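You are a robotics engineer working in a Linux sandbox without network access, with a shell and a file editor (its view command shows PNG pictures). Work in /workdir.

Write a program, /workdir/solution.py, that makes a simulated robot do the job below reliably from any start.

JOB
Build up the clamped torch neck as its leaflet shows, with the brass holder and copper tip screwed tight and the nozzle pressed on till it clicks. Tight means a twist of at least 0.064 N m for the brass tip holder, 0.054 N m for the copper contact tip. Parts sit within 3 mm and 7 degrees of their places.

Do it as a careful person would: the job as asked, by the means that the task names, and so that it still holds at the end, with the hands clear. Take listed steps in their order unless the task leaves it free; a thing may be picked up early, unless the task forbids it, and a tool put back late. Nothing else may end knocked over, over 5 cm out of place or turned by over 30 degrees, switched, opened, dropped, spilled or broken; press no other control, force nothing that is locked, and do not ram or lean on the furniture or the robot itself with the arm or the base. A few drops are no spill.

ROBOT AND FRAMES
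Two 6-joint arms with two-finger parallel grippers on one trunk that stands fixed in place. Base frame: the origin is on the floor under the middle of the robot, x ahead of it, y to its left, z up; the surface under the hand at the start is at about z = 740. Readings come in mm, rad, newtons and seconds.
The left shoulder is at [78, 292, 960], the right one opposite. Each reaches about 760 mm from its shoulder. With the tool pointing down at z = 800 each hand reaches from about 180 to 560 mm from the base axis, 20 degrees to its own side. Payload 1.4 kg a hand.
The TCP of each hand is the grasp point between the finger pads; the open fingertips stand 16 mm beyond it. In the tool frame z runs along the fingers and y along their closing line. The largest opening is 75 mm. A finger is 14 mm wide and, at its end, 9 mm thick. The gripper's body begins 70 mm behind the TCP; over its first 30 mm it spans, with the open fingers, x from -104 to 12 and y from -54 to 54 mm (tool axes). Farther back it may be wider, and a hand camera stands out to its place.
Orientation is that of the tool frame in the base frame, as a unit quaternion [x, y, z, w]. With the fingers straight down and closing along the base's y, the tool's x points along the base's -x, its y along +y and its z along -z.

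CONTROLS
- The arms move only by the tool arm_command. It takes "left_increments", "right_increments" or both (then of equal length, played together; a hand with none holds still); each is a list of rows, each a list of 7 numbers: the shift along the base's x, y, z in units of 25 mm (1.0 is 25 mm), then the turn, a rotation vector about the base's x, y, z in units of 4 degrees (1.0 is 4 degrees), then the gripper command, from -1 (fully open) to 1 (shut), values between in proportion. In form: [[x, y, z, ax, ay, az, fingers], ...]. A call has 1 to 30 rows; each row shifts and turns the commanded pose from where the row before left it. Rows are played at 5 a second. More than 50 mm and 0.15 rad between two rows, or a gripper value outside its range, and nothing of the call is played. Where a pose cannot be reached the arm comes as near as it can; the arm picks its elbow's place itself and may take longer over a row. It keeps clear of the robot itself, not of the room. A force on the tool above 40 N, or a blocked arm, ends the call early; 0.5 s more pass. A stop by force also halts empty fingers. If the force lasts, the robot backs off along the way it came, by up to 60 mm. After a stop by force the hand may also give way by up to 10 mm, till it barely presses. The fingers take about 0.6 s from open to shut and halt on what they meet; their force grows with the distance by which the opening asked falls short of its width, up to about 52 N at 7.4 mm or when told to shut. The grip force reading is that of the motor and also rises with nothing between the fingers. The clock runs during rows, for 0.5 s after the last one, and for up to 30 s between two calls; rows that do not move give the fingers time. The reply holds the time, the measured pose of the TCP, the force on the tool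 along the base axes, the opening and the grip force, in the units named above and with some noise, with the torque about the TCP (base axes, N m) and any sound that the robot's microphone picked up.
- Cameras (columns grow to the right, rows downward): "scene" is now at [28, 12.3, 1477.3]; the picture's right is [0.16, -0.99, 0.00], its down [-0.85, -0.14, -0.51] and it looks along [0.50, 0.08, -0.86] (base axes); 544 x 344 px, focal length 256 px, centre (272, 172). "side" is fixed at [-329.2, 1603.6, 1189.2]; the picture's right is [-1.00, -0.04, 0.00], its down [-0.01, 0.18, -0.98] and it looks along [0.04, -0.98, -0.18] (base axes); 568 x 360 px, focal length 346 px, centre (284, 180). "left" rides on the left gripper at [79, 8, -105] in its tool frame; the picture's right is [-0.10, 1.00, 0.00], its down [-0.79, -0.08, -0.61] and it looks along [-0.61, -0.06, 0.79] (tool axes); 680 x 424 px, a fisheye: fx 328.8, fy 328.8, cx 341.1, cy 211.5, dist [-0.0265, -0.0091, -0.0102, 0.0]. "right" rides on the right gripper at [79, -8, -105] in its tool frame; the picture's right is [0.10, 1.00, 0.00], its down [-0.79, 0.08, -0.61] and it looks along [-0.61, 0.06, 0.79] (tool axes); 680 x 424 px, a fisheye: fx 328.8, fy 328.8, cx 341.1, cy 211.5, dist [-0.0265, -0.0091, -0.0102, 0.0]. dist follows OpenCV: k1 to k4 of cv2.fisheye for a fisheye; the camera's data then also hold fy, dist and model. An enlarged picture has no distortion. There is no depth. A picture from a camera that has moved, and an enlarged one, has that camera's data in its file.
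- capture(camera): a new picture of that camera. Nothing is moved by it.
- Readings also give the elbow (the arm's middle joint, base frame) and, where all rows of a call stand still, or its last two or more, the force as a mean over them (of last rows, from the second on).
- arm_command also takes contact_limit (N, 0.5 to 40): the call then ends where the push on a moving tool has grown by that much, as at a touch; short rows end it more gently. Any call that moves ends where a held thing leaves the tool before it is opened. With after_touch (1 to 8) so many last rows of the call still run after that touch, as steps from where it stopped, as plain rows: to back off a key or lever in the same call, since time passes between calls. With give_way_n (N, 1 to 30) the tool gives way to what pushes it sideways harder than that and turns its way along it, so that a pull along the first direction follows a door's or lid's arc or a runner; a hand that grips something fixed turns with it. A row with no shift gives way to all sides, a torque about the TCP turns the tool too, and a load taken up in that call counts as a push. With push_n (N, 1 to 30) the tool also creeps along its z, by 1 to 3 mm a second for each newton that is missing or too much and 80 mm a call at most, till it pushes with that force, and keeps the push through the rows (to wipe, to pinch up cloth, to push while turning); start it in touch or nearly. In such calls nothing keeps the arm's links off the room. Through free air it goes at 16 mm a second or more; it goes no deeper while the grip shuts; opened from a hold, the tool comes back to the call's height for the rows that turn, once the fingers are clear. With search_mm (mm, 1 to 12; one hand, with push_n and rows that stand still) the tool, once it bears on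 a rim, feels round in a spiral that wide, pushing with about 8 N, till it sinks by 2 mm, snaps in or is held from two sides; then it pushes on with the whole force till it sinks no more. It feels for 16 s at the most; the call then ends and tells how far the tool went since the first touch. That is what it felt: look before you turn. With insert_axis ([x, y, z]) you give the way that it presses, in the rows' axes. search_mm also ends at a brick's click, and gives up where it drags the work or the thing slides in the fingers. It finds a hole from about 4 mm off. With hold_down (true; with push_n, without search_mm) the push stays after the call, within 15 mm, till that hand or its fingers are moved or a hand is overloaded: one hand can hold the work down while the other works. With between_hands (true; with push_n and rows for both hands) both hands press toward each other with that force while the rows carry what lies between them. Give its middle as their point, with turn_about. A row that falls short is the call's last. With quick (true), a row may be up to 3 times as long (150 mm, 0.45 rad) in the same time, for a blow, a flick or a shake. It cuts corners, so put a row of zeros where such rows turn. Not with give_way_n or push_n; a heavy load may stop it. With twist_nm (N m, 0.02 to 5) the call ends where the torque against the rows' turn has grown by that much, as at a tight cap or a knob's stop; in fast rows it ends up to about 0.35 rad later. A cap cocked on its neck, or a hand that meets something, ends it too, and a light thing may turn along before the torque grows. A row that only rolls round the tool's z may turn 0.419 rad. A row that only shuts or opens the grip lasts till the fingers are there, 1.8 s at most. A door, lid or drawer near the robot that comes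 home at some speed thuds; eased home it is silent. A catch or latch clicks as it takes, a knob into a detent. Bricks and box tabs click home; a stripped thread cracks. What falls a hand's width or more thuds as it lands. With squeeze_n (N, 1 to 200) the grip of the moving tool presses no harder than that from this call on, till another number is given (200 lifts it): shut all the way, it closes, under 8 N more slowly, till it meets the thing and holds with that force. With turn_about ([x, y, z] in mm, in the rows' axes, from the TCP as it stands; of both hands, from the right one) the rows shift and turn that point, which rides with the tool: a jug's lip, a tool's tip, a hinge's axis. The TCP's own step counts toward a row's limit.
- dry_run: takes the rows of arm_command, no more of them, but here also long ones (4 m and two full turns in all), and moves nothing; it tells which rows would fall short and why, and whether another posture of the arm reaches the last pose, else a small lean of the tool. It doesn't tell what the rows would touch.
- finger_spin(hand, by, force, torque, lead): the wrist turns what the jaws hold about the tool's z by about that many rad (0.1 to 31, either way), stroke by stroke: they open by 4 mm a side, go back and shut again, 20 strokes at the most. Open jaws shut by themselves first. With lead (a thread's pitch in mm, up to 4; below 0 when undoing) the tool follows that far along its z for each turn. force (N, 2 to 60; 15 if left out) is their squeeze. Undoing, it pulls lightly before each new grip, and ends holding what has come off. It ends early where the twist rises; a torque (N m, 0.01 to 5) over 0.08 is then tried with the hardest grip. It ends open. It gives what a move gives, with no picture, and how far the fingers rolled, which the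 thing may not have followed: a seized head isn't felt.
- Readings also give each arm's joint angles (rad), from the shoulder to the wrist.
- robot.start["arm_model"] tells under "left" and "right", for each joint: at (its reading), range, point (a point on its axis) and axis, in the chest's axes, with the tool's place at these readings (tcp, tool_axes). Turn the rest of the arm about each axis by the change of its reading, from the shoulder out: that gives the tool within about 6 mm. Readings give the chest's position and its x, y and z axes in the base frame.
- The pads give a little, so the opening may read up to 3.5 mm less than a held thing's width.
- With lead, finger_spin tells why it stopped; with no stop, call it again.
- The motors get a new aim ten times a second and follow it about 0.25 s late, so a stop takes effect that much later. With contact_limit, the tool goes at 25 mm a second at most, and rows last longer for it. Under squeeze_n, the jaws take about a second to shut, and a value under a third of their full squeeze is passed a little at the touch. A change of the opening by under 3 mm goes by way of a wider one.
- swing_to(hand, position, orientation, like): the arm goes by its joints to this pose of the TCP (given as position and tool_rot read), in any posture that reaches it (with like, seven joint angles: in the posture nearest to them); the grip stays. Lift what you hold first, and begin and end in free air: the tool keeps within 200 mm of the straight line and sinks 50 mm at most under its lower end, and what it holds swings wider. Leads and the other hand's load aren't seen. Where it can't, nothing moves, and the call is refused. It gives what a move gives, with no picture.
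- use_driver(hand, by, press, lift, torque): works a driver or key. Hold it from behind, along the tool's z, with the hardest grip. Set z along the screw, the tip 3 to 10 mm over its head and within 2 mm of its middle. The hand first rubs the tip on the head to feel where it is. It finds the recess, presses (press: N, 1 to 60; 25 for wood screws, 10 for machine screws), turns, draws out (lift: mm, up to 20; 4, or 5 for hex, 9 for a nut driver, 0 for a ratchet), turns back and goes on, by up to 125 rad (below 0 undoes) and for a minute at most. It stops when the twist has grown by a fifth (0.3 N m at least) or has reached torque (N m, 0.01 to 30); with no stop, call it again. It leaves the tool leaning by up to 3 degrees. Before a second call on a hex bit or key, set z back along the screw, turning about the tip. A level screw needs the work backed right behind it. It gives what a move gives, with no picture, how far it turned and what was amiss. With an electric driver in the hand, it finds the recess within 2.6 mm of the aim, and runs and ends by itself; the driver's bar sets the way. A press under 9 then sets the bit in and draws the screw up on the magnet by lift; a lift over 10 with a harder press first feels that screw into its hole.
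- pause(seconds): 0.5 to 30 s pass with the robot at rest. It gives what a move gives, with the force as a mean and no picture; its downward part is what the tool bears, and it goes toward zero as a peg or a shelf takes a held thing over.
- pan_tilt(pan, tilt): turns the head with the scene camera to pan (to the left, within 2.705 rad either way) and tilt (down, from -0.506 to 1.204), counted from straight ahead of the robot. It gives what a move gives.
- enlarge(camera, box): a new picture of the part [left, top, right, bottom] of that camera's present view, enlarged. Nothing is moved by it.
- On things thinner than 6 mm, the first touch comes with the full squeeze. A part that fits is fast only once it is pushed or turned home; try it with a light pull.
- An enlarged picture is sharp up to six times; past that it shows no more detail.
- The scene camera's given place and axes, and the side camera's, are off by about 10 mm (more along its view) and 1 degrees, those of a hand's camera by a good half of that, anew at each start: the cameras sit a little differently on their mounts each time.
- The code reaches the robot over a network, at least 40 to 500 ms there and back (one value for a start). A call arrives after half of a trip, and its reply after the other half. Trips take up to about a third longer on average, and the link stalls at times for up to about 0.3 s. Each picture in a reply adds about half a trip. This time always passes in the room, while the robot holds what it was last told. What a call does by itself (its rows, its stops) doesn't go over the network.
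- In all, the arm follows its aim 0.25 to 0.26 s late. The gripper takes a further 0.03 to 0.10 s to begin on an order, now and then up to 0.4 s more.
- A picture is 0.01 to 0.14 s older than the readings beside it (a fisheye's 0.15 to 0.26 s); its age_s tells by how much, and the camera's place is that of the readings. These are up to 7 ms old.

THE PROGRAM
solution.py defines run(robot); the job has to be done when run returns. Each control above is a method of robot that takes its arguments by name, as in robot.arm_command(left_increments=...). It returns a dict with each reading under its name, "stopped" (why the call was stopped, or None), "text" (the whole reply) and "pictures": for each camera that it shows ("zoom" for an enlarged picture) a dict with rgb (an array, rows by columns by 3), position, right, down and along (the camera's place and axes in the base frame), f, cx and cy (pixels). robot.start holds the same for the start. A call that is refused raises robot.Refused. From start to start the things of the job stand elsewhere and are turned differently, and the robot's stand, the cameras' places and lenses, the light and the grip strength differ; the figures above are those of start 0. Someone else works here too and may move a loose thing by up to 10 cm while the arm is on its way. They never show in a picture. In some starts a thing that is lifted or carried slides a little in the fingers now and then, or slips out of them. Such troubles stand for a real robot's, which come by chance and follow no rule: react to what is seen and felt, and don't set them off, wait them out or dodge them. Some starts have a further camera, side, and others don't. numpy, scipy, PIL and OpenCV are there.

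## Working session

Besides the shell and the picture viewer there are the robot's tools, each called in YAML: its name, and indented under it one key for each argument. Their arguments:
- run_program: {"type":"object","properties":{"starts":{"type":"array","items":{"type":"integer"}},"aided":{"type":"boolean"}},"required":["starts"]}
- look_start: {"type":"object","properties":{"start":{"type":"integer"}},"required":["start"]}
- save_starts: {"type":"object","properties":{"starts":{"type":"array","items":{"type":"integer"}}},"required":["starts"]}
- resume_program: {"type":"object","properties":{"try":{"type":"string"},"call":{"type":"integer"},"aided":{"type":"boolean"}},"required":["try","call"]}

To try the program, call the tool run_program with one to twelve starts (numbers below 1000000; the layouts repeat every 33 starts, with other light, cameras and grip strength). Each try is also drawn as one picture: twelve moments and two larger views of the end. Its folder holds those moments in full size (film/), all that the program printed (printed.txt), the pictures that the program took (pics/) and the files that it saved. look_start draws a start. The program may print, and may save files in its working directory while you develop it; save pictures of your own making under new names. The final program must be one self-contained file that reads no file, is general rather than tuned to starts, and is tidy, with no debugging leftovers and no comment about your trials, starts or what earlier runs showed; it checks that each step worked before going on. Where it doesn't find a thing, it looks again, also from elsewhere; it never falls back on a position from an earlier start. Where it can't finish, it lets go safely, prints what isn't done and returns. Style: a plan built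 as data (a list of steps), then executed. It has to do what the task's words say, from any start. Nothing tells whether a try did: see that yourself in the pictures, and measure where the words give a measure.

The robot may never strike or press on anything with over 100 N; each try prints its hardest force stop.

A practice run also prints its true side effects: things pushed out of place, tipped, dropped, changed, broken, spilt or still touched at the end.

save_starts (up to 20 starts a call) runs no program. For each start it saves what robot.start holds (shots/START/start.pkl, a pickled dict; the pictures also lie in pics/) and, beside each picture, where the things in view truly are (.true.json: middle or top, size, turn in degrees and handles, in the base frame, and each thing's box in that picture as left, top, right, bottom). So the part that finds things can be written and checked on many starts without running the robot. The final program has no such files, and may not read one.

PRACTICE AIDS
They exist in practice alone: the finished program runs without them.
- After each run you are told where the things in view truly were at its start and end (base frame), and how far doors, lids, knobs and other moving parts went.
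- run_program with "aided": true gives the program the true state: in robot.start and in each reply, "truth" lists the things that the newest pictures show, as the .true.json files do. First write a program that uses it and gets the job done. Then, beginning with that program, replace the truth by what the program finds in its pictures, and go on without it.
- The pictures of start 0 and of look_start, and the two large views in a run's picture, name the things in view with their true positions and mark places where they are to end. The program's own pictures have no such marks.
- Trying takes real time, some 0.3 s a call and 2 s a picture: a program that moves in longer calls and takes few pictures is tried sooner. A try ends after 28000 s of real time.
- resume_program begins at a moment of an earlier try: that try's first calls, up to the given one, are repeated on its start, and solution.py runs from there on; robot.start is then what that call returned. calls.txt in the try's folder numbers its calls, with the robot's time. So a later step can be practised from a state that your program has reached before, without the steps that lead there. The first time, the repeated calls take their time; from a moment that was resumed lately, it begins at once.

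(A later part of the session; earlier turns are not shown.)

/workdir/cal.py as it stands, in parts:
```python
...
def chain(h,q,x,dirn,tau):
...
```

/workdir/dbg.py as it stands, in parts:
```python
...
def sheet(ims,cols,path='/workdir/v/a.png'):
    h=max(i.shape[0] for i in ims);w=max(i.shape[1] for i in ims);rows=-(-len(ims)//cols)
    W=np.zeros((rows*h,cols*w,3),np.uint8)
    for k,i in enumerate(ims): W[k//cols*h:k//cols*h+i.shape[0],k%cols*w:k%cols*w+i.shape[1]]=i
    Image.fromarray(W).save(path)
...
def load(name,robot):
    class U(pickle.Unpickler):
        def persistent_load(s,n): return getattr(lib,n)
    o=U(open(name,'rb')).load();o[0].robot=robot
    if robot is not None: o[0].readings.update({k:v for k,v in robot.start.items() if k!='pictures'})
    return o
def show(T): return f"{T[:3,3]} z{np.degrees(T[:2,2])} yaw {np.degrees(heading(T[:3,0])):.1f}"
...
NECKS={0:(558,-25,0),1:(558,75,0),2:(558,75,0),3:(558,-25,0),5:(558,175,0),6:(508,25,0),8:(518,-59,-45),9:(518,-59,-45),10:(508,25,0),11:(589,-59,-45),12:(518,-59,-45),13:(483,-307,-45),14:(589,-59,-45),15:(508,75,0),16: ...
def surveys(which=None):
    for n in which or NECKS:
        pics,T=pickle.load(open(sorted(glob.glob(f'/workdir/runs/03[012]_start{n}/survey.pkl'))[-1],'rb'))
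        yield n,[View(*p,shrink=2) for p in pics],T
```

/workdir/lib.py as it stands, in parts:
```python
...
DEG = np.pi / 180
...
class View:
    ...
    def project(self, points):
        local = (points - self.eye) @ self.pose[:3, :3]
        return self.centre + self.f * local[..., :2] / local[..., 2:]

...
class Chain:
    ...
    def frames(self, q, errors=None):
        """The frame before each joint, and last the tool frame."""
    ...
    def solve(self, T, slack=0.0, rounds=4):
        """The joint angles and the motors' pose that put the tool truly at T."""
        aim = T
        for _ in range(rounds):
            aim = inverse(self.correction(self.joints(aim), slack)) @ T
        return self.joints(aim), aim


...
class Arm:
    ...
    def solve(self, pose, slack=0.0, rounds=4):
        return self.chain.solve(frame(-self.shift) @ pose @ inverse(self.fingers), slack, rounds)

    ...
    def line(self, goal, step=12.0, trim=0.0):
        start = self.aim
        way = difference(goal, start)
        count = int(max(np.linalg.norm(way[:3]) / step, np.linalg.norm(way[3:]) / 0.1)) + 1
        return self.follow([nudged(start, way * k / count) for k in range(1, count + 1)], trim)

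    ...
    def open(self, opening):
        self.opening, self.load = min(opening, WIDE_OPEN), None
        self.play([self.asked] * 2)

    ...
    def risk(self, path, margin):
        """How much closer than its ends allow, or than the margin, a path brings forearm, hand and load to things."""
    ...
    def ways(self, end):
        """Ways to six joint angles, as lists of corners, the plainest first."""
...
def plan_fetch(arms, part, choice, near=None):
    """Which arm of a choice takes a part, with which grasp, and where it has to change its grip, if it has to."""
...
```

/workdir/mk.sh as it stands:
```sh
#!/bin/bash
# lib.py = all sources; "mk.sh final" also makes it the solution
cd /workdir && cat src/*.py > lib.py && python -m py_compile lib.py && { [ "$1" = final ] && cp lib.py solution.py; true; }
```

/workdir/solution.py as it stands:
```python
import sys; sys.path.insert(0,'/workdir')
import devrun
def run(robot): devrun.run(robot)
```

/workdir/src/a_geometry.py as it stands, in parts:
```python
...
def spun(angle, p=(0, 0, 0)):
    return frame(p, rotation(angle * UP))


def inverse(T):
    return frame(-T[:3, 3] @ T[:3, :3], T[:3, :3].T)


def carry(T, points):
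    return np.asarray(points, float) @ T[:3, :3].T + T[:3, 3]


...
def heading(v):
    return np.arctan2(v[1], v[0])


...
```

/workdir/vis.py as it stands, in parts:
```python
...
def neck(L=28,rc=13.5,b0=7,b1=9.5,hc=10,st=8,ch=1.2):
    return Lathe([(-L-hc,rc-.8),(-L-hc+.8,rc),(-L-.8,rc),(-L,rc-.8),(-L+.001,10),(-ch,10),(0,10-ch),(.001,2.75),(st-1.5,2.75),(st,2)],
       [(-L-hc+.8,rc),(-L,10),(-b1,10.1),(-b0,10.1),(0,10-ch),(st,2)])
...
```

```bash
cd /workdir; cat src/k_work.py src/l_job.py
```

```text
# ---------------------------------------------------------------- handling the parts

# Where a part is aimed at each try to put it on, in mm forwards and to the left
AIMS = ((0, 0), (-1.5, 0), (0, 1.2), (0, -1.2), (1.5, 0), (-3, 0), (-1, 2.2), (-1, -2.2), (3, 0), (0, 0))
SEATED = 1.3    # how far over its seat a part that is home may seem to be


def pick_up(arms, arm, part, grasp, place):
    """Looks at a part from close by, grips it and lifts it; gives where it has to be set down on the way, if it has to."""
    arm.shift = np.zeros(3)
    try:
        for _ in range(3):
            arm.opening = grasp.opening
            arm.travel(grasp.hover)
            sight_loose(arm, part, 16)
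            former, (_, grasp, place) = grasp, plan_fetch(arms, part, [arm], grasp.hand)
            if angle_between(former.hand, grasp.hand) < 20 * DEG:
                break
        else:
            raise Trouble(f"it is not clear how the {part.name} lies")
    finally:
        part.tried.append(grasp.hand)
    part.pose, arm.opening = grasp.foot, grasp.opening
    arm.line(grasp.hover, 8, trim=0.5)
    arm.line(backed(grasp.hand, CLOSE_LOOK), 6, trim=0.5)
    sight_loose(arm, part, 5)
    arm.line(backed(grasp.hand, 5), 3, trim=0.5)
    arm.settle(grasp.hand, 2)
    arm.shut(FULL_SQUEEZE)
    arm.load, arm.hold, part.pose = part, inverse(grasp.hand) @ part.pose, None
    arm.line(raised(grasp.hand, 35), 6, trim=0.5)
    measure_hold(arm)
    return place


def set_down(arm, place):
    """Lowers the held part at a place till the table takes it, and leaves it there."""
    part, arm.shift = arm.load, np.zeros(3)
    arm.travel(raised(place.hand, 35))
    if not arm.holds(part):
        raise Trouble(f"the {part.name} is no longer between the fingers")
    see_hold(arm)
    R = (place.hand @ arm.hold)[:3, :3]
    place.foot = frame(place.foot[:3, 3], swing(R[:, 2], place.foot[:3, 2]) @ R)
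    place.hand = place.foot @ inverse(arm.hold)
    arm.settle(raised(place.hand, 12), 4)
    for height in np.arange(10.5, -14, -1.5):
        arm.line(raised(place.hand, height), 1.5)
        if arm.pose[2, 3] - arm.aim[2, 3] > 3:
            break
    arm.line(raised(place.hand, arm.pose[2, 3] - place.hand[2, 3] - 0.5), 1.5)
    arm.open(place.opening)
    part.pose = place.foot
    arm.line(backed(arm.aim, 10 + np.linalg.norm(difference(place.hover, place.hand)[:3])), 5, trim=0.5)


def check_hold(arm):
    """Makes sure that the held part can be put on as it lies in the fingers; gives the frame to do it in."""
    reach, base = stance(arm, arm.load, arm.hold)
    if reach < 0 or purchase(arm.load, inverse(arm.hold)) < 2:
        raise Trouble(f"the {arm.load.name} lies badly in the fingers")
    return base


def take_bearings(arm):
    sight_neck(arm)
    measure_hold(arm)
    check_hold(arm)


def put_on(arm):
    """Feels the held part on to the neck, lowers it till it rests and lets go."""
    part, bench, arm.shift = arm.load, arm.bench, np.zeros(3)
    base = check_hold(arm)

    def at(forward, height, tilt=0.0, left=0.0):
        return poised(arm.hold, base @ frame([forward, left, part.mouth + height], rotation([0, -tilt * DEG, 0])))

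    def foot():
        return (inverse(base) @ arm.pose @ arm.hold)[:3, 3] - part.mouth * UP

    arm.travel(at(0, bench.summit + 20 - part.mouth))
    for height in (bench.summit + 8 - part.mouth, 9):
        take_bearings(arm)
        arm.line(at(0, height), 4, trim=0.5)
    rest = part.loose - part.mouth
    for ahead, left in AIMS:
        way = np.add(part.way, [ahead, 0, 0])
        arm.line(at(*way[0] + [0, 4, 0], left), 3, trim=0.5)
        take_bearings(arm)
        arm.line(at(*way[0], left), 1.2, trim=np.array([0.5, 0.5, 0.9, 0.5, 0.5, 0.5]))
        arm.follow([at(*key, left) for a, b in zip(way, way[1:])
                    for key in np.linspace(a, b, int(max(abs(b - a) / [1.2, 1.2, 2.5])) + 2)[1:]])
        if foot()[2] < way[-1, 1] / 2 + 0.5 and np.hypot(*foot()[:2]) < 5:
            arm.follow([at(0, height) for height in np.linspace(way[-1, 1], rest, int(abs(rest - way[-1, 1]) / 2) + 2)])
            measure_hold(arm)
            if foot()[2] < min(rest + 5, rest / 2):
                break
        forward, left, _ = foot()
        arm.line(at(forward, 8, 0, left), 2)
    else:
        raise Trouble(f"the {part.name} does not go on")
    part.pose = spun(heading((arm.pose @ arm.hold)[:3, 0]), bench.top + part.loose * UP)
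    part.mounted = True
    arm.open(2 * part.radius + 14)
    arm.line(backed(arm.aim, 45), 6, trim=0.5)
    sight_mounted(arm, part)


class Wrench:
    """A hand at a part on the neck; it turns about the neck's axis, and angles count from the middle of its sweep."""
    STROKE, PITCH = 60 * DEG, 1.0

    def __init__(self, arm, part, higher, leans, sweep):
        self.arm, self.part, self.sweep, self.low = arm, part, sweep, part.low + higher
        self.height, self.angle, self.opening = part.pose[2, 3] - arm.bench.top[2], 0.0, 2 * part.radius + 12
        arm.opening, arm.shift = self.opening, np.zeros(3)
        body, found = hand_spheres(30, arm.chain.sign)[FINGER_SPHERES:], []
        for (rank, self.lean), turn in product(enumerate(leans), np.arange(-20, 21, 10) * DEG):
            self.centre = arm.outward(arm.bench.top) + turn
            hands = [self.hand(angle) for angle in (-sweep, 0, sweep)]
            room = min(arm.bench.clearance(placed(body, hand)) for hand in hands)
            found.append((min(arm.reach(*hands), 0.13, (room - 6) / 50) - rank / 100 - abs(turn) / 100, self.lean, self.centre))
        _, self.lean, self.centre = max(found)

    def hand(self, angle, down=0.0):
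        return frame(self.arm.bench.top + (self.height - down) * UP) @ grip(self.centre + angle, self.lean * DEG, self.low)

    def come_near(self):
        goal = self.hand(self.angle)
        if angle_between(self.arm.aim, goal) > 5 * DEG or np.linalg.norm(difference(self.arm.aim, goal)[:3]) > 55:
            self.arm.travel(backed(goal, 45))

    def sight(self):
        """Measures the part, and leaves the open fingers round it; gives how far it is over its seat."""
        self.come_near()
        self.height = sight_mounted(self.arm, self.part)
        self.come_near()
        self.arm.line(self.hand(self.angle), 6, trim=0.5)
        return self.height - self.part.seat

    def turn(self, angle, down=0.0, trim=0.0):
        angles = np.linspace(self.angle, angle, int(abs(angle - self.angle) / (7.6 * DEG)) + 2)[1:]
        self.angle = angle
        self.arm.follow([self.hand(step, down) for step in angles], trim)

    def shut(self, squeeze):
        self.arm.shut(squeeze)
        if not self.arm.holds(self.part):
            raise Trouble(f"the fingers have missed the {self.part.name}")

    def stroke(self, start, squeeze, length=STROKE, pieces=1, give=np.inf):
        """Grips, turns clockwise and opens; gives the twists felt, and whether the jaws were forced apart by give."""
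        self.turn(start, trim=0.5)
        if squeeze:
            self.shut(squeeze)
        narrowest, twists = self.arm.gap, []
        for angle in np.linspace(start, max(start - length, -self.sweep), pieces + 1)[1:]:
            self.turn(angle, down=1.5)
            lever = (self.arm.pose[:3, 3] - self.arm.bench.top) / 1000
            twists.append(self.arm.read("wrist_torque")[2] + np.cross(lever, self.arm.read("force"))[2])
            narrowest = min(narrowest, self.arm.gap)
            if forced := self.arm.gap > narrowest + give:
                break
        if squeeze:
            self.arm.open(self.opening)
            self.height = max(self.part.seat, self.height - self.PITCH * (start - self.angle) / (2 * np.pi))
        return twists, forced

    def leave(self):
        self.arm.line(backed(self.arm.aim, 45), 8, trim=0.5)


def screw_by_flats(arm, part):
    """Screws a hexagon on till it forces the jaws apart and no longer follows them, which takes over 0.1 N m.

    Both its ends look alike, but only one takes the stud: the other slips right down over it and turns freely."""
    wrench, before, free_strokes = Wrench(arm, part, 0, (45, 50, 55, 60), 40 * DEG), None, 0
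    for _ in range(10):
        left, yaw = wrench.sight(), heading(part.pose[:3, 0])
        if before is not None and abs(wrapped(yaw - before, 60 * DEG)) < 5 * DEG and left < SEATED:
            return wrench.leave()
        if left < SEATED and free_strokes >= 16:
            part.pose, part.mounted, part.end_known = part.end_for_end(part.pose), False, True
            raise Trouble(f"the {part.name} is upside down")
        start = wrapped(yaw + 20 * DEG - wrench.centre, 60 * DEG) + 10 * DEG
        for count in range(12 if left > 3 else 8):
            near_seat = wrench.height < part.seat + SEATED
            _, forced = wrench.stroke(start, 20, pieces=4 if near_seat else 1, give=0.5)
            if forced and near_seat:
                break
            start = wrench.angle + wrench.STROKE
        before = yaw if forced and count == 0 else None
        free_strokes = free_strokes + count + 1 if left < SEATED and not forced else 0
    raise Trouble(f"the {part.name} does not come tight")


def screw_by_friction(arm, part, tight):
    """Screws a round part down to its seat, till the hardest grip slips on it at more than the twist called tight."""
    wrench = Wrench(arm, part, 3, (45, 50, 55, 60), 30 * DEG)
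    left = wrench.sight()
    for _ in range(6):
        for _ in range(int(6 * max(left, 0) / wrench.PITCH) + 2):
            wrench.stroke(30 * DEG, FULL_SQUEEZE)
        if wrench.sight() < SEATED:
            gripping, idle = ([wrench.stroke(18 * DEG, squeeze, 36 * DEG, 3)[0] for _ in range(4)]
                              for squeeze in (FULL_SQUEEZE, 0))
            twist = np.mean(gripping, 0).max() - np.mean(idle)
            print(f"The {part.name} resists a twist of {twist:.3f} N m.")
            if twist > tight:
                return wrench.leave()
        left = wrench.height - part.seat
    raise Trouble(f"the {part.name} does not come tight")


def press_home(arm, part):
    """Pushes a part straight down, harder and harder, till it clicks."""
    wrench = Wrench(arm, part, 8, (35, 40, 45, 50, 55, 60), 0.0)
    for _ in range(4):
        left = wrench.sight()
        if left < (2 if "snap" in arm.link.heard else 0.6):
            return wrench.leave()
        wrench.shut(FULL_SQUEEZE)
        start, sunk = arm.pose[2, 3], 0.0
        for force in np.arange(2, 31, 1.5):
            arm.push(wrench.hand(0, sunk), -force * UP)
            sunk = start - arm.pose[2, 3]
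            if "snap" in arm.link.heard or sunk > left + 6:
                break
        arm.line(wrench.hand(0, sunk), 4)
        arm.open(wrench.opening)
        part.pose = raised(part.pose, -min(sunk, left))
    raise Trouble(f"the {part.name} does not click home")


# ---------------------------------------------------------------- the job

HOOK_ON = ((-3.5, 4, 15), (-3.5, -1.5, 15), (-0.5, -3, 15), (1.5, -4, 14), (1, -6.5, 6), (0.3, -9, 1))
SLIDE_IN = ((-3, 3, 0), (-3, -1.5, 0), (-1.5, -3.5, 0), (1, -4, 0), (0, -6, 0))
HOOK_OVER = ((-2.5, 4, 10), (-2.5, -1.2, 10), (-0.5, -2.5, 10), (1.5, -3.5, 9), (1, -6.5, 4), (0.3, -9, 1))


def torch_parts():
    """The parts, those that are easiest to tell in a picture first."""
    return [
        Part("insulator ring", RING, 29, 12, (0, 12), 1.2, (0.83, 0.14), True, 0, -28, -28, HOOK_ON),
        Part("copper contact tip", TIP, 10, 34, (8, 27), 11, (0.56, 0.46), False, 26, 21, 18, SLIDE_IN),
        Part("brass tip holder", HOLDER, 12, 26, (0, 26), 9, (0.17, 0.65), True, 7.85, 3, 0, SLIDE_IN),
        Part("nozzle", NOZZLE, 27, 76, (0, 54), 16, None, False, 24, -5, -16, HOOK_OVER),
        Part("gas diffuser", DIFFUSER, 20, 24, (0, 24), 4, (0.03, 0.06), True, 26, 0, 0, HOOK_ON)]


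class Job:
    """The robot at the bench."""
    LIKELY, SURE = 0.55, 0.72   # merits of a find
    NEAR, WIDE = (range(-260, 0, 80), range(-300, 200, 80)), (range(-260, 160, 80), range(-620, 280, 80))

    def __init__(self, robot):
        self.link, self.bench = Link(robot), Bench(torch_parts())
        self.head, self.arms = Head(self.link), [Arm(self.link, side, self.bench) for side in ("left", "right")]

    def rise(self):
        for arm in self.arms:
            arm.rise()

    def survey(self):
        """Finds the neck, and then the parts."""
        bench, head = self.bench, self.head
        for point in (None, [500, 0, TABLE], [400, 450, TABLE], [400, -450, TABLE]):
            for guess in clamp_guesses(head.glance(point)):
                head.glance(carry(guess, [-90, -50, -NECK_HEIGHT]))
                fit = fit_clamp(head.study(carry(guess, list(product((-70, 70), (-200, 60), (-150, 30))))), guess)
                if fit.score > 0.7:
                    head.error = levelling(head.wide, fit.pose)
                    bench.neck = head.error @ fit.pose
                    self.arms.sort(key=lambda arm: np.linalg.norm(bench.top - arm.chain.shoulder))
                    return self.look_over(self.NEAR)
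        raise Trouble("the clamped neck is not in sight")

    def look_over(self, area):
        """Finds the peg board and the loose parts in an area, with the head; gives the merit of each find."""
        bench, places, merits = self.bench, self.bench.spots(*area), {}
        self.head.glance()
        view = self.head.study(np.vstack([places + corner for corner in product((-50, 50), (-50, 50), (0, 60))]))
        board = find_board(view, bench.neck)
        bench.board = bench.board if board is None else board
        finder = Finder(view, bench)
        for part in bench.parts:
            if not part.mounted:
                merits[part], pose = finder.find(part, places)
                if merits[part] > (self.LIKELY if part.pose is None else self.SURE):
                    part.pose = pose
        return merits

    def search(self, part):
        """Looks for a lost part with the head, then on the neck, then from above with the hands' cameras."""
        self.rest()
        best = self.look_over(self.WIDE)[part], part.pose
        if best[0] > self.SURE:
            return
        part.pose = None
        seek_on_neck(self.take(self.arms[0]), part)
        if part.pose is not None:
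            return
        for spot in self.bench.spots((-190, -30), (-40, 150, -230, -420)):
            if best[0] > self.SURE:
                break
            arm = self.take(min(self.arms, key=lambda arm: np.linalg.norm(spot - arm.chain.shoulder)))
            if face(arm, spot, 0, -10, 150):
                places = spot + list(product((-80, 0, 80), (-80, 0, 80), (0,)))
                best = max(best, Finder(arm.look(places, 40), self.bench).find(part, places), key=lambda find: find[0])
        if best[0] <= self.LIKELY:
            raise Trouble(f"the {part.name} is nowhere to be seen")
        part.pose = best[1]

    def rest(self, but=None):
        for arm in self.arms:
            if arm is not but:
                arm.rest()

    def take(self, arm):
        """Makes an arm ready for work, with the other one out of its way."""
        self.rest(but=arm)
        if not arm.calibrated:
            calibrate(arm)
        return arm

    def mount(self, part):
        """Fetches a part, changing the grip on the table if need be, and puts it on the neck."""
        for _ in range(3):
            if part.pose is None:
                self.search(part)
            if part.mounted:
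                return
            arm, grasp, place = plan_fetch(self.arms, part, self.arms)
            place = pick_up(self.arms, self.take(arm), part, grasp, place)
            if place is None:
                return put_on(arm)
            set_down(arm, place)
        raise Trouble(f"no good grip has been found on the {part.name}")

    def recover(self):
        """After trouble, gets the hands empty and clear."""
        for arm in self.arms:
            if arm.load is not None and arm.holds(arm.load):
                arm.withdraw(raised(arm.aim, 40))
                place = resting_place(arm, arm.load, arm.hold)
                if place is None:
                    raise Trouble(f"there is no place to put the {arm.load.name} down")
                set_down(arm, place)
            elif abs(arm.q - RAISED)[1:].max() > 0.1:
                arm.open(max(arm.opening, arm.gap + 12))
                arm.withdraw(backed(arm.aim, 40))

    def let_go(self):
        if self.bench.neck is not None:
            self.recover()
            self.rest()

    def do(self, name, fasten=None, *arguments):
        part = next(part for part in self.bench.parts if part.name == name)
        if not part.mounted:
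            self.mount(part)
        if fasten:
            fasten(self.take(self.arms[0]), part, *arguments)

    def attempt(self, action, *arguments):
        """Carries out a step, beginning anew after trouble; gives whether it was done."""
        for count in range(8):
            try:
                if count and self.bench.neck is not None:
                    self.recover()
                action(self, *arguments)
                return True
            except Trouble as trouble:
                print(f"Trouble: {trouble}.")
        return False


PLAN = [
    ("raise the arms out of the head's view", Job.rise),
    ("find the neck and the parts", Job.survey),
    ("slide the insulator ring over the neck", Job.do, "insulator ring"),
    ("set the brass tip holder on the stud", Job.do, "brass tip holder"),
    ("screw the brass tip holder tight", Job.do, "brass tip holder", screw_by_flats),
    ("slide the gas diffuser over the holder", Job.do, "gas diffuser"),
    ("set the copper contact tip in the holder", Job.do, "copper contact tip"),
    ("screw the copper contact tip tight", Job.do, "copper contact tip", screw_by_friction, 0.054),
    ("slide the nozzle over the tip", Job.do, "nozzle"),
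    ("press the nozzle on till it clicks", Job.do, "nozzle", press_home),
    ("take the hands away", Job.rest)]


def run(robot):
    job = Job(robot)
    for index, (words, *step) in enumerate(PLAN):
        if not job.attempt(*step):
            job.attempt(Job.let_go)
            print("Not done:", "; ".join(step[0] for step in PLAN[index:]))
            return
        print("Done:", words)
```

```bash
cd /workdir; cat devrun.py; cat lg.sh ims.py; ls runs | tail -30; ls runs/041_start9 runs/041_start9/film; nproc; free -g
```

```text
"""Development wrapper: logs what lib does. solution.py = 'from devrun import *'."""
from dbg import *
import lib,time,builtins,traceback
IMS=[];S={'n':0,'job':None,'t0':time.time()}
LOG=open('log.txt','w') if os.getcwd()!='/workdir' else None
def log(*a):
    j=S['job'];print('[%d %.0fs]'%(S['n'],j.link.readings['time'] if j else 0),*a,file=LOG,flush=True)
def both(*a): builtins.print(*a);log(*a)
lib.print=lambda *a:(log if str(a[0]).startswith('Done') else both)(*a)
def wrap(owner,name,after=None,before=None):
    f=getattr(owner,name)
    def g(*a,**k):
        if before: before(*a,**k)
        r=f(*a,**k)
        if after: after(r,*a,**k)
        return r
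    setattr(owner,name,g)
def tr(part):
    t=truth(S['job'].link,part.name);return t and (t['centre'],t['yaw'],t['tilt'],t['foot_top_z'])
def keep(tag,view,items):
    im=np.ascontiguousarray(draw(view,items));im=cv2.resize(im,None,fx=.5,fy=.5,interpolation=cv2.INTER_AREA)
    cv2.putText(im,'%d %s'%(S['n'],tag),(2,12),0,.4,(255,255,0));os.makedirs('ims',exist_ok=True);Image.fromarray(im).save('ims/%04d.png'%S['n'])
def counted(self,control,**k):
    S['n']+=1
wrap(lib.Link,'call',before=counted,after=lambda r,self,control,**k:[log('  !!',control,l) for l in r['text'].split('\n') if l.startswith(('heard','stopped')) or 'fall short' in l or 'out of reach' in l])
wrap(lib.Arm,'look',lambda v,*a,**k:S.update(view=v))
wrap(lib.Arm,'learn',before=lambda arm,v,f:(log('  neck',arm.side[0],dd(f.pose,arm.bench.neck),'%.2f'%f.score,f.count),keep('neck %.2f'%f.score,v,[(arm.bench.stack(1),f.pose)])))
wrap(lib,'sight_neck',lambda r,arm,*a,**k:r or (log('  NECK NOT SEEN'),keep('NO neck',S['view'],[(NECK,arm.bench.neck)])))
wrap(lib.Arm,'find_fingers',lambda r,arm:(log('  fingers',r,dd(arm.fingers,frame())),keep('fingers',S['view'],[(Fingers(arm.gap),S['view'].pose@inverse(arm.mount)@arm.fingers)])))
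wrap(lib,'see_part',lambda f,arm,part,pose,*a:(log('  see',part.name,'held' if arm.load else 'on' if part.mounted else 'loose',dd(f.pose,pose),'%.2f'%f.score,f.count,'| rel',f.pose[:3,3]-arm.bench.top,'gap',arm.gap,tr(part)),keep('%s %.2f'%(part.name[-6:],f.score),S['view'],[(part.shape,f.pose)])))
def desc(arm,g,part):
    h=inverse(g.foot)@g.hand;lean=np.degrees(np.arctan2(-h[2,0],-h[2,2]));tips=carry(h,FINGERTIP)
    return f"{arm.side[0]} c{g.cost:.0f} l{lean:.0f} lo{tips[:,2].min():.0f} o{g.opening-2*part.radius:.0f} p{purchase(part,h):.0f} {show(g.hand)}"
wrap(lib,'plan_fetch',lambda r,arms,part,*a:log(' plan',part.name,desc(r[0],r[1],part),r[2] and 'RELAY '+show(r[2].foot)))
def foot(arm):
    top=arm.bench.top;Rr=rotation(-arm.outward(top)*UP);P=arm.pose@arm.hold
    return np.r_[Rr@(P[:3,3]-top),np.degrees((Rr@P[:3,2])[:2])]
wrap(lib.Arm,'follow',lambda r,arm,poses,*a,**k:arm.load and np.linalg.norm(foot(arm)[:2])<15 and log('   foot',foot(arm),'miss',dd(arm.pose,poses[-1])[:3],'F',arm.read('force')))
wrap(lib.Arm,'shut',lambda r,arm,sq:S.get('w') or log('  shut gap',arm.gap,arm.read('grasp_force'),'miss',dd(arm.pose,arm.aim)[:3],'F',arm.read('force')))
wrap(lib.Arm,'travel',lambda r,arm,*a:log('  travel',arm.side[0],arm.q,'shift',arm.shift))
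wrap(lib.Job,'look_over',lambda r,job,*a:[log(' found',p.name,p.pose is not None and (p.middle(p.pose),round(tilt_of(p.pose)/DEG)),tr(p)) for p in job.bench.parts if not p.mounted])
wrap(lib.Finder,'find',lambda r,F,part,*a:log('  merit',part.name,'%.2f'%r[0]))
wrap(lib.Wrench,'stroke',lambda r,w,start,*a,**k:(S.update(w=0),log('  stroke %.0f..%.0f'%(start/DEG,w.angle/DEG),np.array(r[0]),r[1],np.array(S['g']),'miss',S['m'])),lambda *a,**k:S.update(w=1,g=[]))
wrap(lib.Wrench,'turn',lambda r,w,*a,**k:S.get('w') and (S['g'].append(w.arm.gap),S.update(m=dd(w.arm.pose,w.arm.aim)[:3])))
wrap(lib.Arm,'push',lambda r,arm,pose,f:log('  push',-f[2],'z %.1f'%(arm.pose[2,3]-arm.bench.top[2]),dd(arm.pose,pose),'F',arm.read('force')))
wrap(lib.Wrench,'__init__',lambda r,w,*a,**k:log(' wrench lean',w.lean))
wrap(lib.Job,'__init__',lambda r,job,robot:S.update(job=job))
def snapshot(job,*step):
    k=[tuple(s[1:]) for s in lib.PLAN].index(step) if step in [tuple(s[1:]) for s in lib.PLAN] else 99
    r,w=job.link.robot,getattr(job.head,'wide',None);job.link.robot=job.head.wide=None
    ids={id(getattr(lib,n)):n for n in('NECK','RING','HOLDER','DIFFUSER','TIP','NOZZLE')}
    class P(pickle.Pickler):
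        def persistent_id(s,o): return ids.get(id(o))
    P(open('step%d.pkl'%k,'wb')).dump((job.link,job,S['n']));job.link.robot,job.head.wide=r,w
    log('STEP',k,'real %.0f'%(time.time()-S['t0']))
wrap(lib.Job,'attempt',before=snapshot)
def run(robot,resume=None,steps=None):
    if resume:
        link,job,S['n']=load(resume,robot);S['job']=job
        for a in job.arms: a.steady,a.random=False,np.random.default_rng(0)
        for p,new in zip(job.bench.parts,torch_parts()): p.way,p.low=new.way,new.low
    else: job=lib.Job(robot)
    try:
        for k in steps or range(len(lib.PLAN)):
            if not job.attempt(*lib.PLAN[k][1:]):
                both('NOT DONE',lib.PLAN[k][0]);job.attempt(lib.Job.let_go);return
        both('ALL DONE real %.0f s, %d calls'%(time.time()-S['t0'],S['n']))
    except Exception: both(traceback.format_exc())
#!/bin/bash
# lg.sh START [from to] [grep pattern]: part of the last log of that start (or of the run folder given)
f=/workdir/runs/$1/log.txt; [ -f $f ] || f=$(ls /workdir/runs/*_start$1/log.txt | tail -1)
awk -v a=${2:-0} -v b=${3:-99999} '{n=substr($1,2)+0} n>=a&&n<=b' $f | grep -v 'so far' | grep -E "${4:-.}" | sed -E 's/ +/ /g; s/\[ /[/g; s/ \]/]/g; s/\.0([],])/\1/g; s/insulator |brass tip |copper contact |gas //' | cut -c1-${W:-170}
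import sys,glob
from dbg import *
d=sys.argv[1] if not sys.argv[1].isdigit() else None
if d is None: d=sorted(glob.glob('runs/*_start'+sys.argv[1]))[-1]
lo,hi=map(int,sys.argv[2:4]) if len(sys.argv)>3 else (0,9999)
f=[x for x in sorted(glob.glob(d+'/ims/*.png')) if lo<=int(x[-8:-4])<=hi][:24]
ims=[np.asarray(Image.open(x))[:300] for x in f];sheet(ims,min(4,len(ims)));print(len(f))
031_start6
031_start8
031_start9
032_start14
032_start15
032_start17
032_start18
032_start19
033_start0
034_start0
035_start13
035_start16
036_start11
036_start12
036_start14
036_start18
036_start6
036_start8
037_start18
038_start14
039_start12
040_start18
041_start12
041_start14
041_start17
041_start19
041_start3
041_start4
041_start7
041_start9
runs/041_start9:
calls.txt
film
film.png
ims
log.txt
pics
printed.txt
solution.py
step0.pkl
step1.pkl
step10.pkl
step2.pkl
step3.pkl
step4.pkl
step5.pkl
step6.pkl
step7.pkl
step8.pkl
step9.pkl

runs/041_start9/film:
00_0s.png
01_21s.png
02_57s.png
03_91s.png
04_132s.png
05_188s.png
06_264s.png
07_364s.png
08_505s.png
09_593s.png
10_695s.png
11_771s.png
2
               total        used        free      shared  buff/cache   available
Mem:               3           0           3           0           0           3
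Swap:              0           0           0
```

```bash
cd /workdir; ./lg.sh 9 280 296 | cut -c1-330; sed -n 286,292p runs/041_start9/calls.txt | cut -c1-300
```

```text
[281 406s] see diffuser held [-0.29 -0.25 -2.86 -0.4 0.65 -0.] 0.82 172 | rel [0.49 -0.84 -0.48] gap 17.9 ([517, -57, 895], -168, 1, [883, 907])
[285 411s] neck r [0.05 -0.02 0.11 0.01 0.02 -0.] 0.91 259
[286 411s] see diffuser on [-0.12 -0.05 0.32 -0.05 0.02 -0.] 0.86 260 | rel [-0.12 -0.05 0.32] gap 33.7 ([517, -57, 895], -168, 0, [883, 907])
[286 411s] STEP 6 real 459
[286 411s] plan tip r c0 l45 lo11 o14 p10 [345.88 -189.35 767.27] z[10.4 39.16] yaw -105.1 None
[288 420s] !! arm_command stopped in row 29 (right hand): the arm was blocked (forearm on something outside); the commanded pose is now the measured one
[288 420s] Trouble: the right arm stopped short: stopped in row 29 (right hand): the arm was blocked (forearm on something outside); the commanded pose is now the measure
[290 423s] plan tip r c0 l45 lo11 o14 p10 [344.6 -184.58 767.27] z[28.56 -28.62] yaw 135.1 None
[293 434s] travel r [0.76 0.37 2.28 0.54 2.32 1.52] shift [0. 0. 0.]
[295 435s] see tip loose [-1.18 2.31 1.1 -0.2 0.01 0.] 0.97 148 | rel [-179.76 -128.56 -141.89] gap 23.9 ([337, -186, 757], -94, 0, [740, 774])
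[295 435s] plan tip r c0 l45 lo11 o14 p10 [344.58 -184.58 767.26] z[28.65 -28.65] yaw 135.0 None
286 411.8 s enlarge
287 413.8 s dry_run
288 420.1 s arm_command
289 421.3 s arm_command
290 423.3 s arm_command
291 424.8 s dry_run
292 431.4 s arm_command
```

```bash
cd /workdir; cat dbg.py; ls runs/041_start9/pics | head -5; ls runs/041_start9/pics | wc -l; cat runs/041_start9/printed.txt | head -30; python - <<'E'
from dbg import *
import pickle
link,job,n=load('runs/041_start9/step6.pkl',None) if False else (None,None,None)
E
```

```text
from lib import *
from PIL import Image
import pickle
np.set_printoptions(precision=2,suppress=True,linewidth=170)
def draw(view,items,zoom=1,crop=None,flip=True,gamma=0.75):
    im=cv2.resize(view.rgb,None,fx=zoom,fy=zoom,interpolation=cv2.INTER_CUBIC)
    im=(255*(im/255.)**gamma).astype(np.uint8);pts=[]
    for shape,pose in items:
        _,px,n=view.outline(shape,pose,0.6)
        if not len(px): continue
        d,w=[x[:,0] for x in view.edges_near(px,n,1.5)];pts.append(px)
        for uv,r,ww in zip(px,d,w):
            u,v=np.round((uv+.5)*zoom-.5).astype(int)
            cv2.circle(im,(int(u),int(v)),1 if zoom>1 else 0,(0,255,0) if abs(r)<1.2 and ww>.3 else (255,0,255),-1)
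    if crop and pts:
        p=np.vstack(pts);c=((p.min(0)+p.max(0))/2*zoom).astype(int);w,h=crop
        im=np.pad(im,((h,h),(w,w),(0,0)))[c[1]+h-h//2:c[1]+h+h//2,c[0]+w-w//2:c[0]+w+w//2]
    return im[::-1,::-1] if flip else im
def sheet(ims,cols,path='/workdir/v/a.png'):
    h=max(i.shape[0] for i in ims);w=max(i.shape[1] for i in ims);rows=-(-len(ims)//cols)
    W=np.zeros((rows*h,cols*w,3),np.uint8)
    for k,i in enumerate(ims): W[k//cols*h:k//cols*h+i.shape[0],k%cols*w:k%cols*w+i.shape[1]]=i
    Image.fromarray(W).save(path)
import lib,os,copy
NAMES={'ring':'insulator ring','holder':'brass tip holder','diffuser':'gas diffuser','tip':'copper contact tip','nozzle':'conical nozzle'}
mkparts=torch_parts
def truth(link,name):
    return next((t for t in link.readings.get('truth',[]) if name in t['name']),None)
def from_truth(link,bench):
    for p in bench.parts:
        t=truth(link,p.name)
        if t and not p.mounted: p.pose=frame([*t['centre'][:2],t['foot_top_z'][0]],rotation(UP*t['yaw']*DEG))
    t=truth(link,'blue peg board')
    if t: bench.board=frame([*t['centre'][:2],740],rotation(UP*t['yaw']*DEG))
def save(name,link,*objs):
    r=link.robot;link.robot=None
    ids={id(getattr(lib,n)):n for n in('NECK','RING','HOLDER','DIFFUSER','TIP','NOZZLE')}
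    class P(pickle.Pickler):
        def persistent_id(s,o): return ids.get(id(o))
    P(open(name,'wb')).dump((link,)+objs);link.robot=r
    print('SAVED',name,'time',link.readings['time'])
def load(name,robot):
    class U(pickle.Unpickler):
        def persistent_load(s,n): return getattr(lib,n)
    o=U(open(name,'rb')).load();o[0].robot=robot
    if robot is not None: o[0].readings.update({k:v for k,v in robot.start.items() if k!='pictures'})
    return o
def show(T): return f"{T[:3,3]} z{np.degrees(T[:2,2])} yaw {np.degrees(heading(T[:3,0])):.1f}"
def dd(a,b): return difference(a,b)*[1,1,1,57.3,57.3,57.3]
import json,glob
def picfile(path):
    p=json.load(open(path[:-4]+'.json'));p['rgb']=np.asarray(Image.open(path).convert('RGB'));return p
NECKS={0:(558,-25,0),1:(558,75,0),2:(558,75,0),3:(558,-25,0),5:(558,175,0),6:(508,25,0),8:(518,-59,-45),9:(518,-59,-45),10:(508,25,0),11:(589,-59,-45),12:(518,-59,-45),13:(483,-307,-45),14:(589,-59,-45),15:(508,75,0),16:(412,448,45),17:(558,25,0),18:(508,125,0),19:(589,-59,-45)}
def surveys(which=None):
    for n in which or NECKS:
        pics,T=pickle.load(open(sorted(glob.glob(f'/workdir/runs/03[012]_start{n}/survey.pkl'))[-1],'rb'))
        yield n,[View(*p,shrink=2) for p in pics],T
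000_left.json
000_left.png
000_right.json
000_right.png
000_scene.json
212
Trouble: the right arm stopped short: stopped in row 29 (right hand): the arm was blocked (forearm on something outside); the commanded pose is now the measured one.
The copper contact tip resists a twist of 0.129 N m.
ALL DONE real 769 s, 524 calls
```

View /workdir/runs/041_start9/film.png

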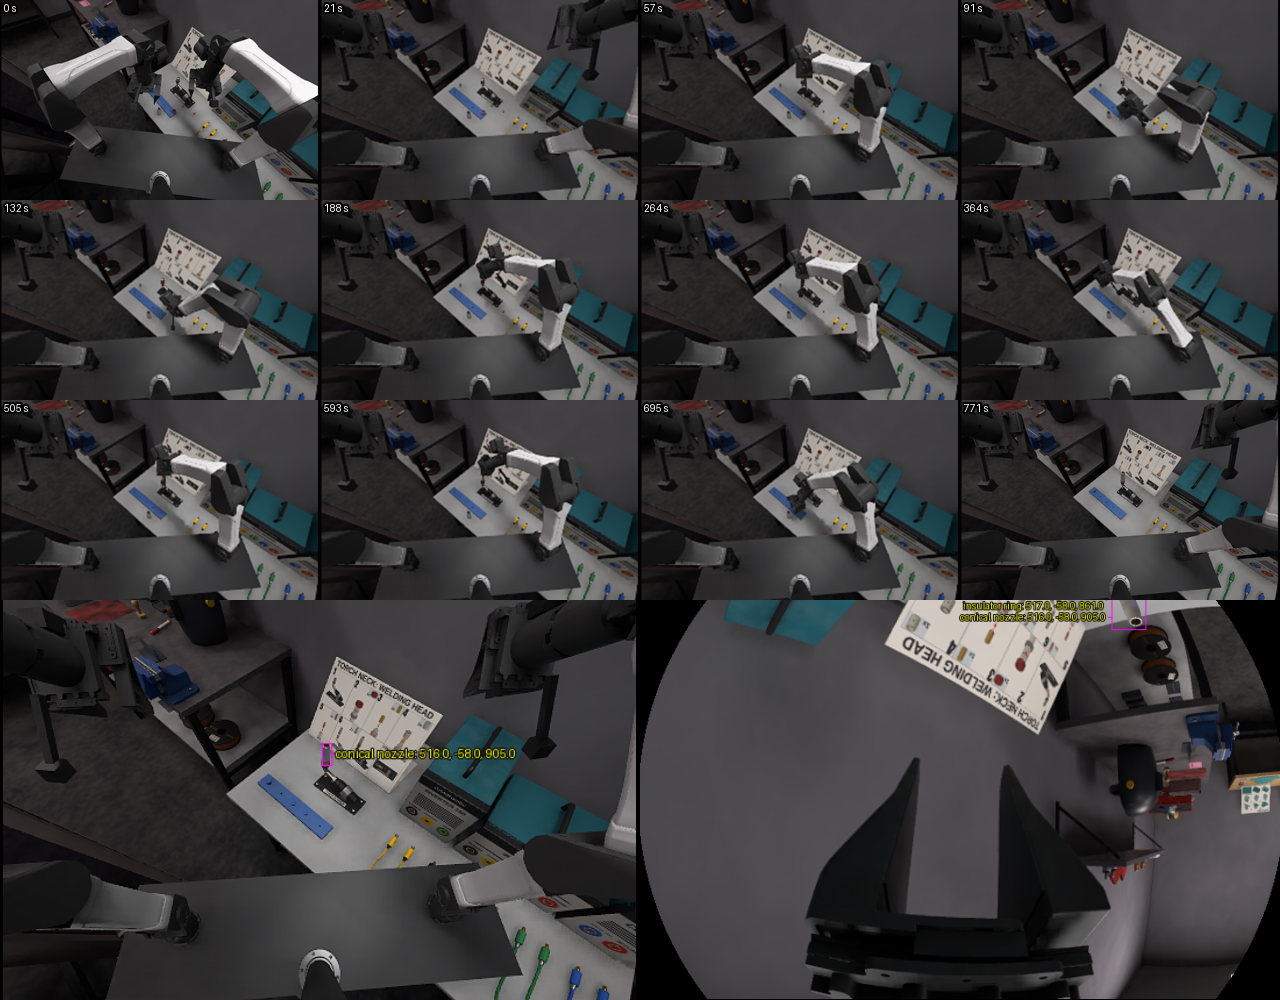

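```bash
cd /workdir; ./mk.sh; cat > t13.py <<'E'
from dbg import *
link,job,n=load('runs/041_start9/step6.pkl',None)
b=job.bench;part=b.parts[1];arm=job.arms[0];print(arm.side,b.top,heading(b.neck[:3,0])/DEG)
a,g,pl=plan_fetch(job.arms,part,job.arms)
print(show(g.hand),show(g.hover));arm.opening=g.opening;arm.shift=np.zeros(3)
end=arm.solve(g.hover)[0]
for path in map(arm.joint_path,arm.ways(end)):
    if arm.risk(path,24)<1: break
print(len(path))
for k,q in enumerate(path):
    F=arm.chain.frames(q,arm.chain.errors);L=inverse(b.neck)
    print(k+1,q,*[np.round(carry(L,F[i][:3,3])+[0,0,143]) for i in (2,3,4,6)])
E
python t13.py | tail -22; cat shots/9/pics/000_scene.true.json | python -c "
import json,sys
for t in json.load(sys.stdin): print({k:v for k,v in t.items() if k!='box'})" | cut -c1-250
```

```text
8 [ 0.39  0.08  1.91  0.38  1.41 -0.27] [-141. -461.  484.] [ -47. -231.  440.] [ -27. -185.  390.] [ -6. -97. 244.]
9 [ 0.37  0.07  1.94  0.38  1.37 -0.33] [-141. -462.  484.] [ -42. -236.  433.] [ -22. -191.  381.] [  -3. -106.  234.]
10 [ 0.34  0.07  1.98  0.37  1.34 -0.38] [-141. -464.  484.] [ -37. -242.  425.] [ -16. -199.  373.] [  -1. -115.  224.]
11 [ 0.32  0.06  2.02  0.37  1.3  -0.44] [-140. -466.  485.] [ -32. -248.  418.] [ -11. -206.  364.] [   1. -124.  214.]
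12 [ 0.3   0.06  2.05  0.36  1.26 -0.5 ] [-140. -467.  485.] [ -28. -254.  411.] [  -7. -214.  356.] [   3. -133.  205.]
13 [ 0.27  0.05  2.09  0.36  1.23 -0.55] [-140. -469.  485.] [ -24. -260.  404.] [  -3. -222.  347.] [   4. -143.  196.]
14 [ 0.25  0.05  2.12  0.35  1.19 -0.61] [-140. -471.  485.] [ -21. -267.  396.] [   1. -230.  339.] [   4. -152.  187.]
15 [ 0.23  0.04  2.16  0.34  1.15 -0.67] [-140. -472.  485.] [ -17. -273.  389.] [   5. -239.  331.] [   4. -161.  179.]
16 [ 0.2   0.04  2.19  0.34  1.12 -0.72] [-140. -474.  485.] [ -14. -280.  382.] [   7. -248.  323.] [   4. -170.  170.]
17 [ 0.18  0.03  2.23  0.33  1.08 -0.78] [-140. -475.  485.] [ -12. -288.  375.] [  10. -256.  315.] [   3. -179.  163.]
18 [ 0.16  0.03  2.27  0.33  1.04 -0.84] [-140. -477.  485.] [ -10. -295.  369.] [  12. -266.  308.] [   1. -188.  155.]
19 [ 0.14  0.02  2.3   0.32  1.01 -0.89] [-140. -478.  485.] [  -8. -302.  362.] [  13. -275.  300.] [  -0. -197.  148.]
20 [ 0.11  0.02  2.34  0.32  0.97 -0.95] [-140. -480.  485.] [  -6. -310.  355.] [  15. -284.  292.] [  -3. -206.  141.]
21 [ 0.09  0.01  2.37  0.31  0.93 -1.01] [-141. -481.  485.] [  -5. -318.  349.] [  15. -294.  285.] [  -6. -214.  135.]
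22 [ 0.07  0.01  2.41  0.3   0.9  -1.06] [-141. -483.  485.] [  -5. -326.  342.] [  15. -303.  278.] [  -9. -222.  129.]
23 [ 0.04  0.    2.44  0.3   0.86 -1.12] [-142. -484.  485.] [  -5. -334.  336.] [  15. -313.  271.] [ -13. -230.  124.]
24 [ 0.02 -0.    2.48  0.29  0.82 -1.18] [-142. -486.  485.] [  -5. -342.  330.] [  14. -322.  264.] [ -17. -238.  119.]
25 [-0.   -0.01  2.52  0.29  0.79 -1.23] [-143. -487.  485.] [  -6. -350.  324.] [  13. -332.  258.] [ -21. -245.  114.]
26 [-0.    0.05  2.52  0.25  0.79 -1.23] [-131. -475.  485.] [  -1. -345.  312.] [  16. -329.  245.] [ -21. -245.  100.]
27 [-0.    0.12  2.52  0.21  0.79 -1.23] [-119. -464.  483.] [   3. -342.  299.] [  18. -326.  231.] [ -20. -245.   86.]
28 [-0.    0.18  2.52  0.18  0.79 -1.23] [-108. -452.  481.] [   6. -339.  286.] [  21. -325.  218.] [ -21. -245.   72.]
29 [-0.    0.24  2.52  0.14  0.79 -1.23] [ -96. -441.  477.] [   9. -336.  273.] [  22. -323.  204.] [ -22. -247.   57.]Traceback (most recent call last):
  File "<string>", line 3, in <module>
    for t in json.load(sys.stdin): print({k:v for k,v in t.items() if k!='box'})
                                                         ^^^^^^^
AttributeError: 'str' object has no attribute 'items'
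```

```bash
cd /workdir; python - <<'E'
import json
d=json.load(open('shots/9/pics/000_scene.true.json'))
print(d.keys() if isinstance(d,dict) else type(d))
for k,v in d.items():
    if isinstance(v,list):
        for t in v: print(t)
    else: print(k,v)
E
```

```text
dict_keys(['time_s', 'things'])
time_s 0.0
{'name': 'insulator ring', 'centre': [339.0, -51.0, 758.0], 'size': [29.0, 29.0, 12.0], 'yaw': 114.0, 'tilt': 0, 'foot_top_z': [752.0, 764.0], 'box': [292, 187, 300, 195]}
{'name': 'gas diffuser', 'centre': [577.0, 103.0, 752.0], 'size': [20.0, 20.0, 24.0], 'yaw': -148.0, 'tilt': 0, 'foot_top_z': [740.0, 764.0]}
{'name': 'brass tip holder', 'centre': [390.0, -112.0, 753.0], 'size': [12.0, 14.0, 26.0], 'yaw': 21.0, 'tilt': 0, 'foot_top_z': [740.0, 766.0]}
{'name': 'copper contact tip', 'centre': [337.0, -186.0, 757.0], 'size': [10.0, 10.0, 34.0], 'yaw': -94.0, 'tilt': 0, 'foot_top_z': [740.0, 774.0]}
{'name': 'conical nozzle', 'centre': [319.0, 43.0, 778.0], 'size': [27.0, 27.0, 76.0], 'yaw': -48.0, 'tilt': 0, 'foot_top_z': [740.0, 816.0], 'box': [267, 185, 275, 199]}
{'name': 'yellow plug', 'centre': [271.0, -257.0, 749.0], 'size': [18.0, 18.0, 61.0], 'yaw': -135.0, 'tilt': 90, 'foot_top_z': [740.0, 758.0], 'box': [345, 209, 358, 221]}
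{'name': 'yellow control lead', 'centre': [168.0, -196.0, 745.0], 'corners': [[105.0, -162.0, 743.0], [208.0, -279.0, 749.0], [250.0, -236.0, 749.0], [134.0, -133.0, 743.0]], 'top_z': 749.0, 'box': [327, 220, 359, 239]}
{'name': 'yellow plug', 'centre': [229.0, -299.0, 749.0], 'size': [18.0, 18.0, 61.0], 'yaw': -135.0, 'tilt': 90, 'foot_top_z': [740.0, 758.0], 'box': [358, 222, 371, 234]}
{'name': 'blue peg board', 'centre': [430.0, 58.0, 753.0], 'size': [320.0, 56.0, 26.0], 'yaw': -136.0, 'tilt': 0, 'foot_top_z': [740.0, 766.0], 'box': [254, 150, 301, 203]}
{'name': 'black plug', 'centre': [176.0, -352.0, 751.0], 'size': [22.0, 22.0, 61.0], 'yaw': -135.0, 'tilt': 90, 'foot_top_z': [740.0, 762.0]}
{'name': 'black power lead', 'centre': [73.0, -292.0, 746.0], 'corners': [[9.0, -264.0, 744.0], [112.0, -374.0, 751.0], [155.0, -332.0, 751.0], [45.0, -230.0, 744.0]], 'top_z': 751.0}
{'name': 'leaflet', 'centre': [676.0, -219.0, 873.0], 'size': [420.0, 193.0, 265.0], 'yaw': -139.0, 'tilt': 0, 'foot_top_z': [740.0, 1005.0], 'box': [292, 46, 404, 172]}
```

```bash
cd /workdir; cat > t14.py <<'E'
from dbg import *
# draw the welder model on head pictures of several layouts
ims=[]
for n,views,T in surveys([0,9,13,16]):
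    v=views[1];x,y,a=NECKS[n];neck=spun(a*DEG,[x,y,883])
    Z=2;im=cv2.resize(v.rgb,None,fx=Z,fy=Z,interpolation=cv2.INTER_CUBIC);im=(255*(im/255.)**.7).astype(np.uint8)
    def ln(a,b,c):
        p=v.project(carry(neck,[np.subtract(a,[0,0,143]),np.subtract(b,[0,0,143])]));p=((p+.5)*Z).astype(int);cv2.line(im,tuple(map(int,p[0])),tuple(map(int,p[1])),c,1)
    for X,c in((20,(255,0,0)),(60,(0,255,0)),(100,(0,0,255))):
        ln([X,-240,0],[X,-900,0],c);ln([X,-240,0],[X,-240,320],c);ln([X,-240,320],[X,-900,320],c)
    ims.append(im)
sheet(ims,2)
E
python t14.py
```

```text
(no output)
```

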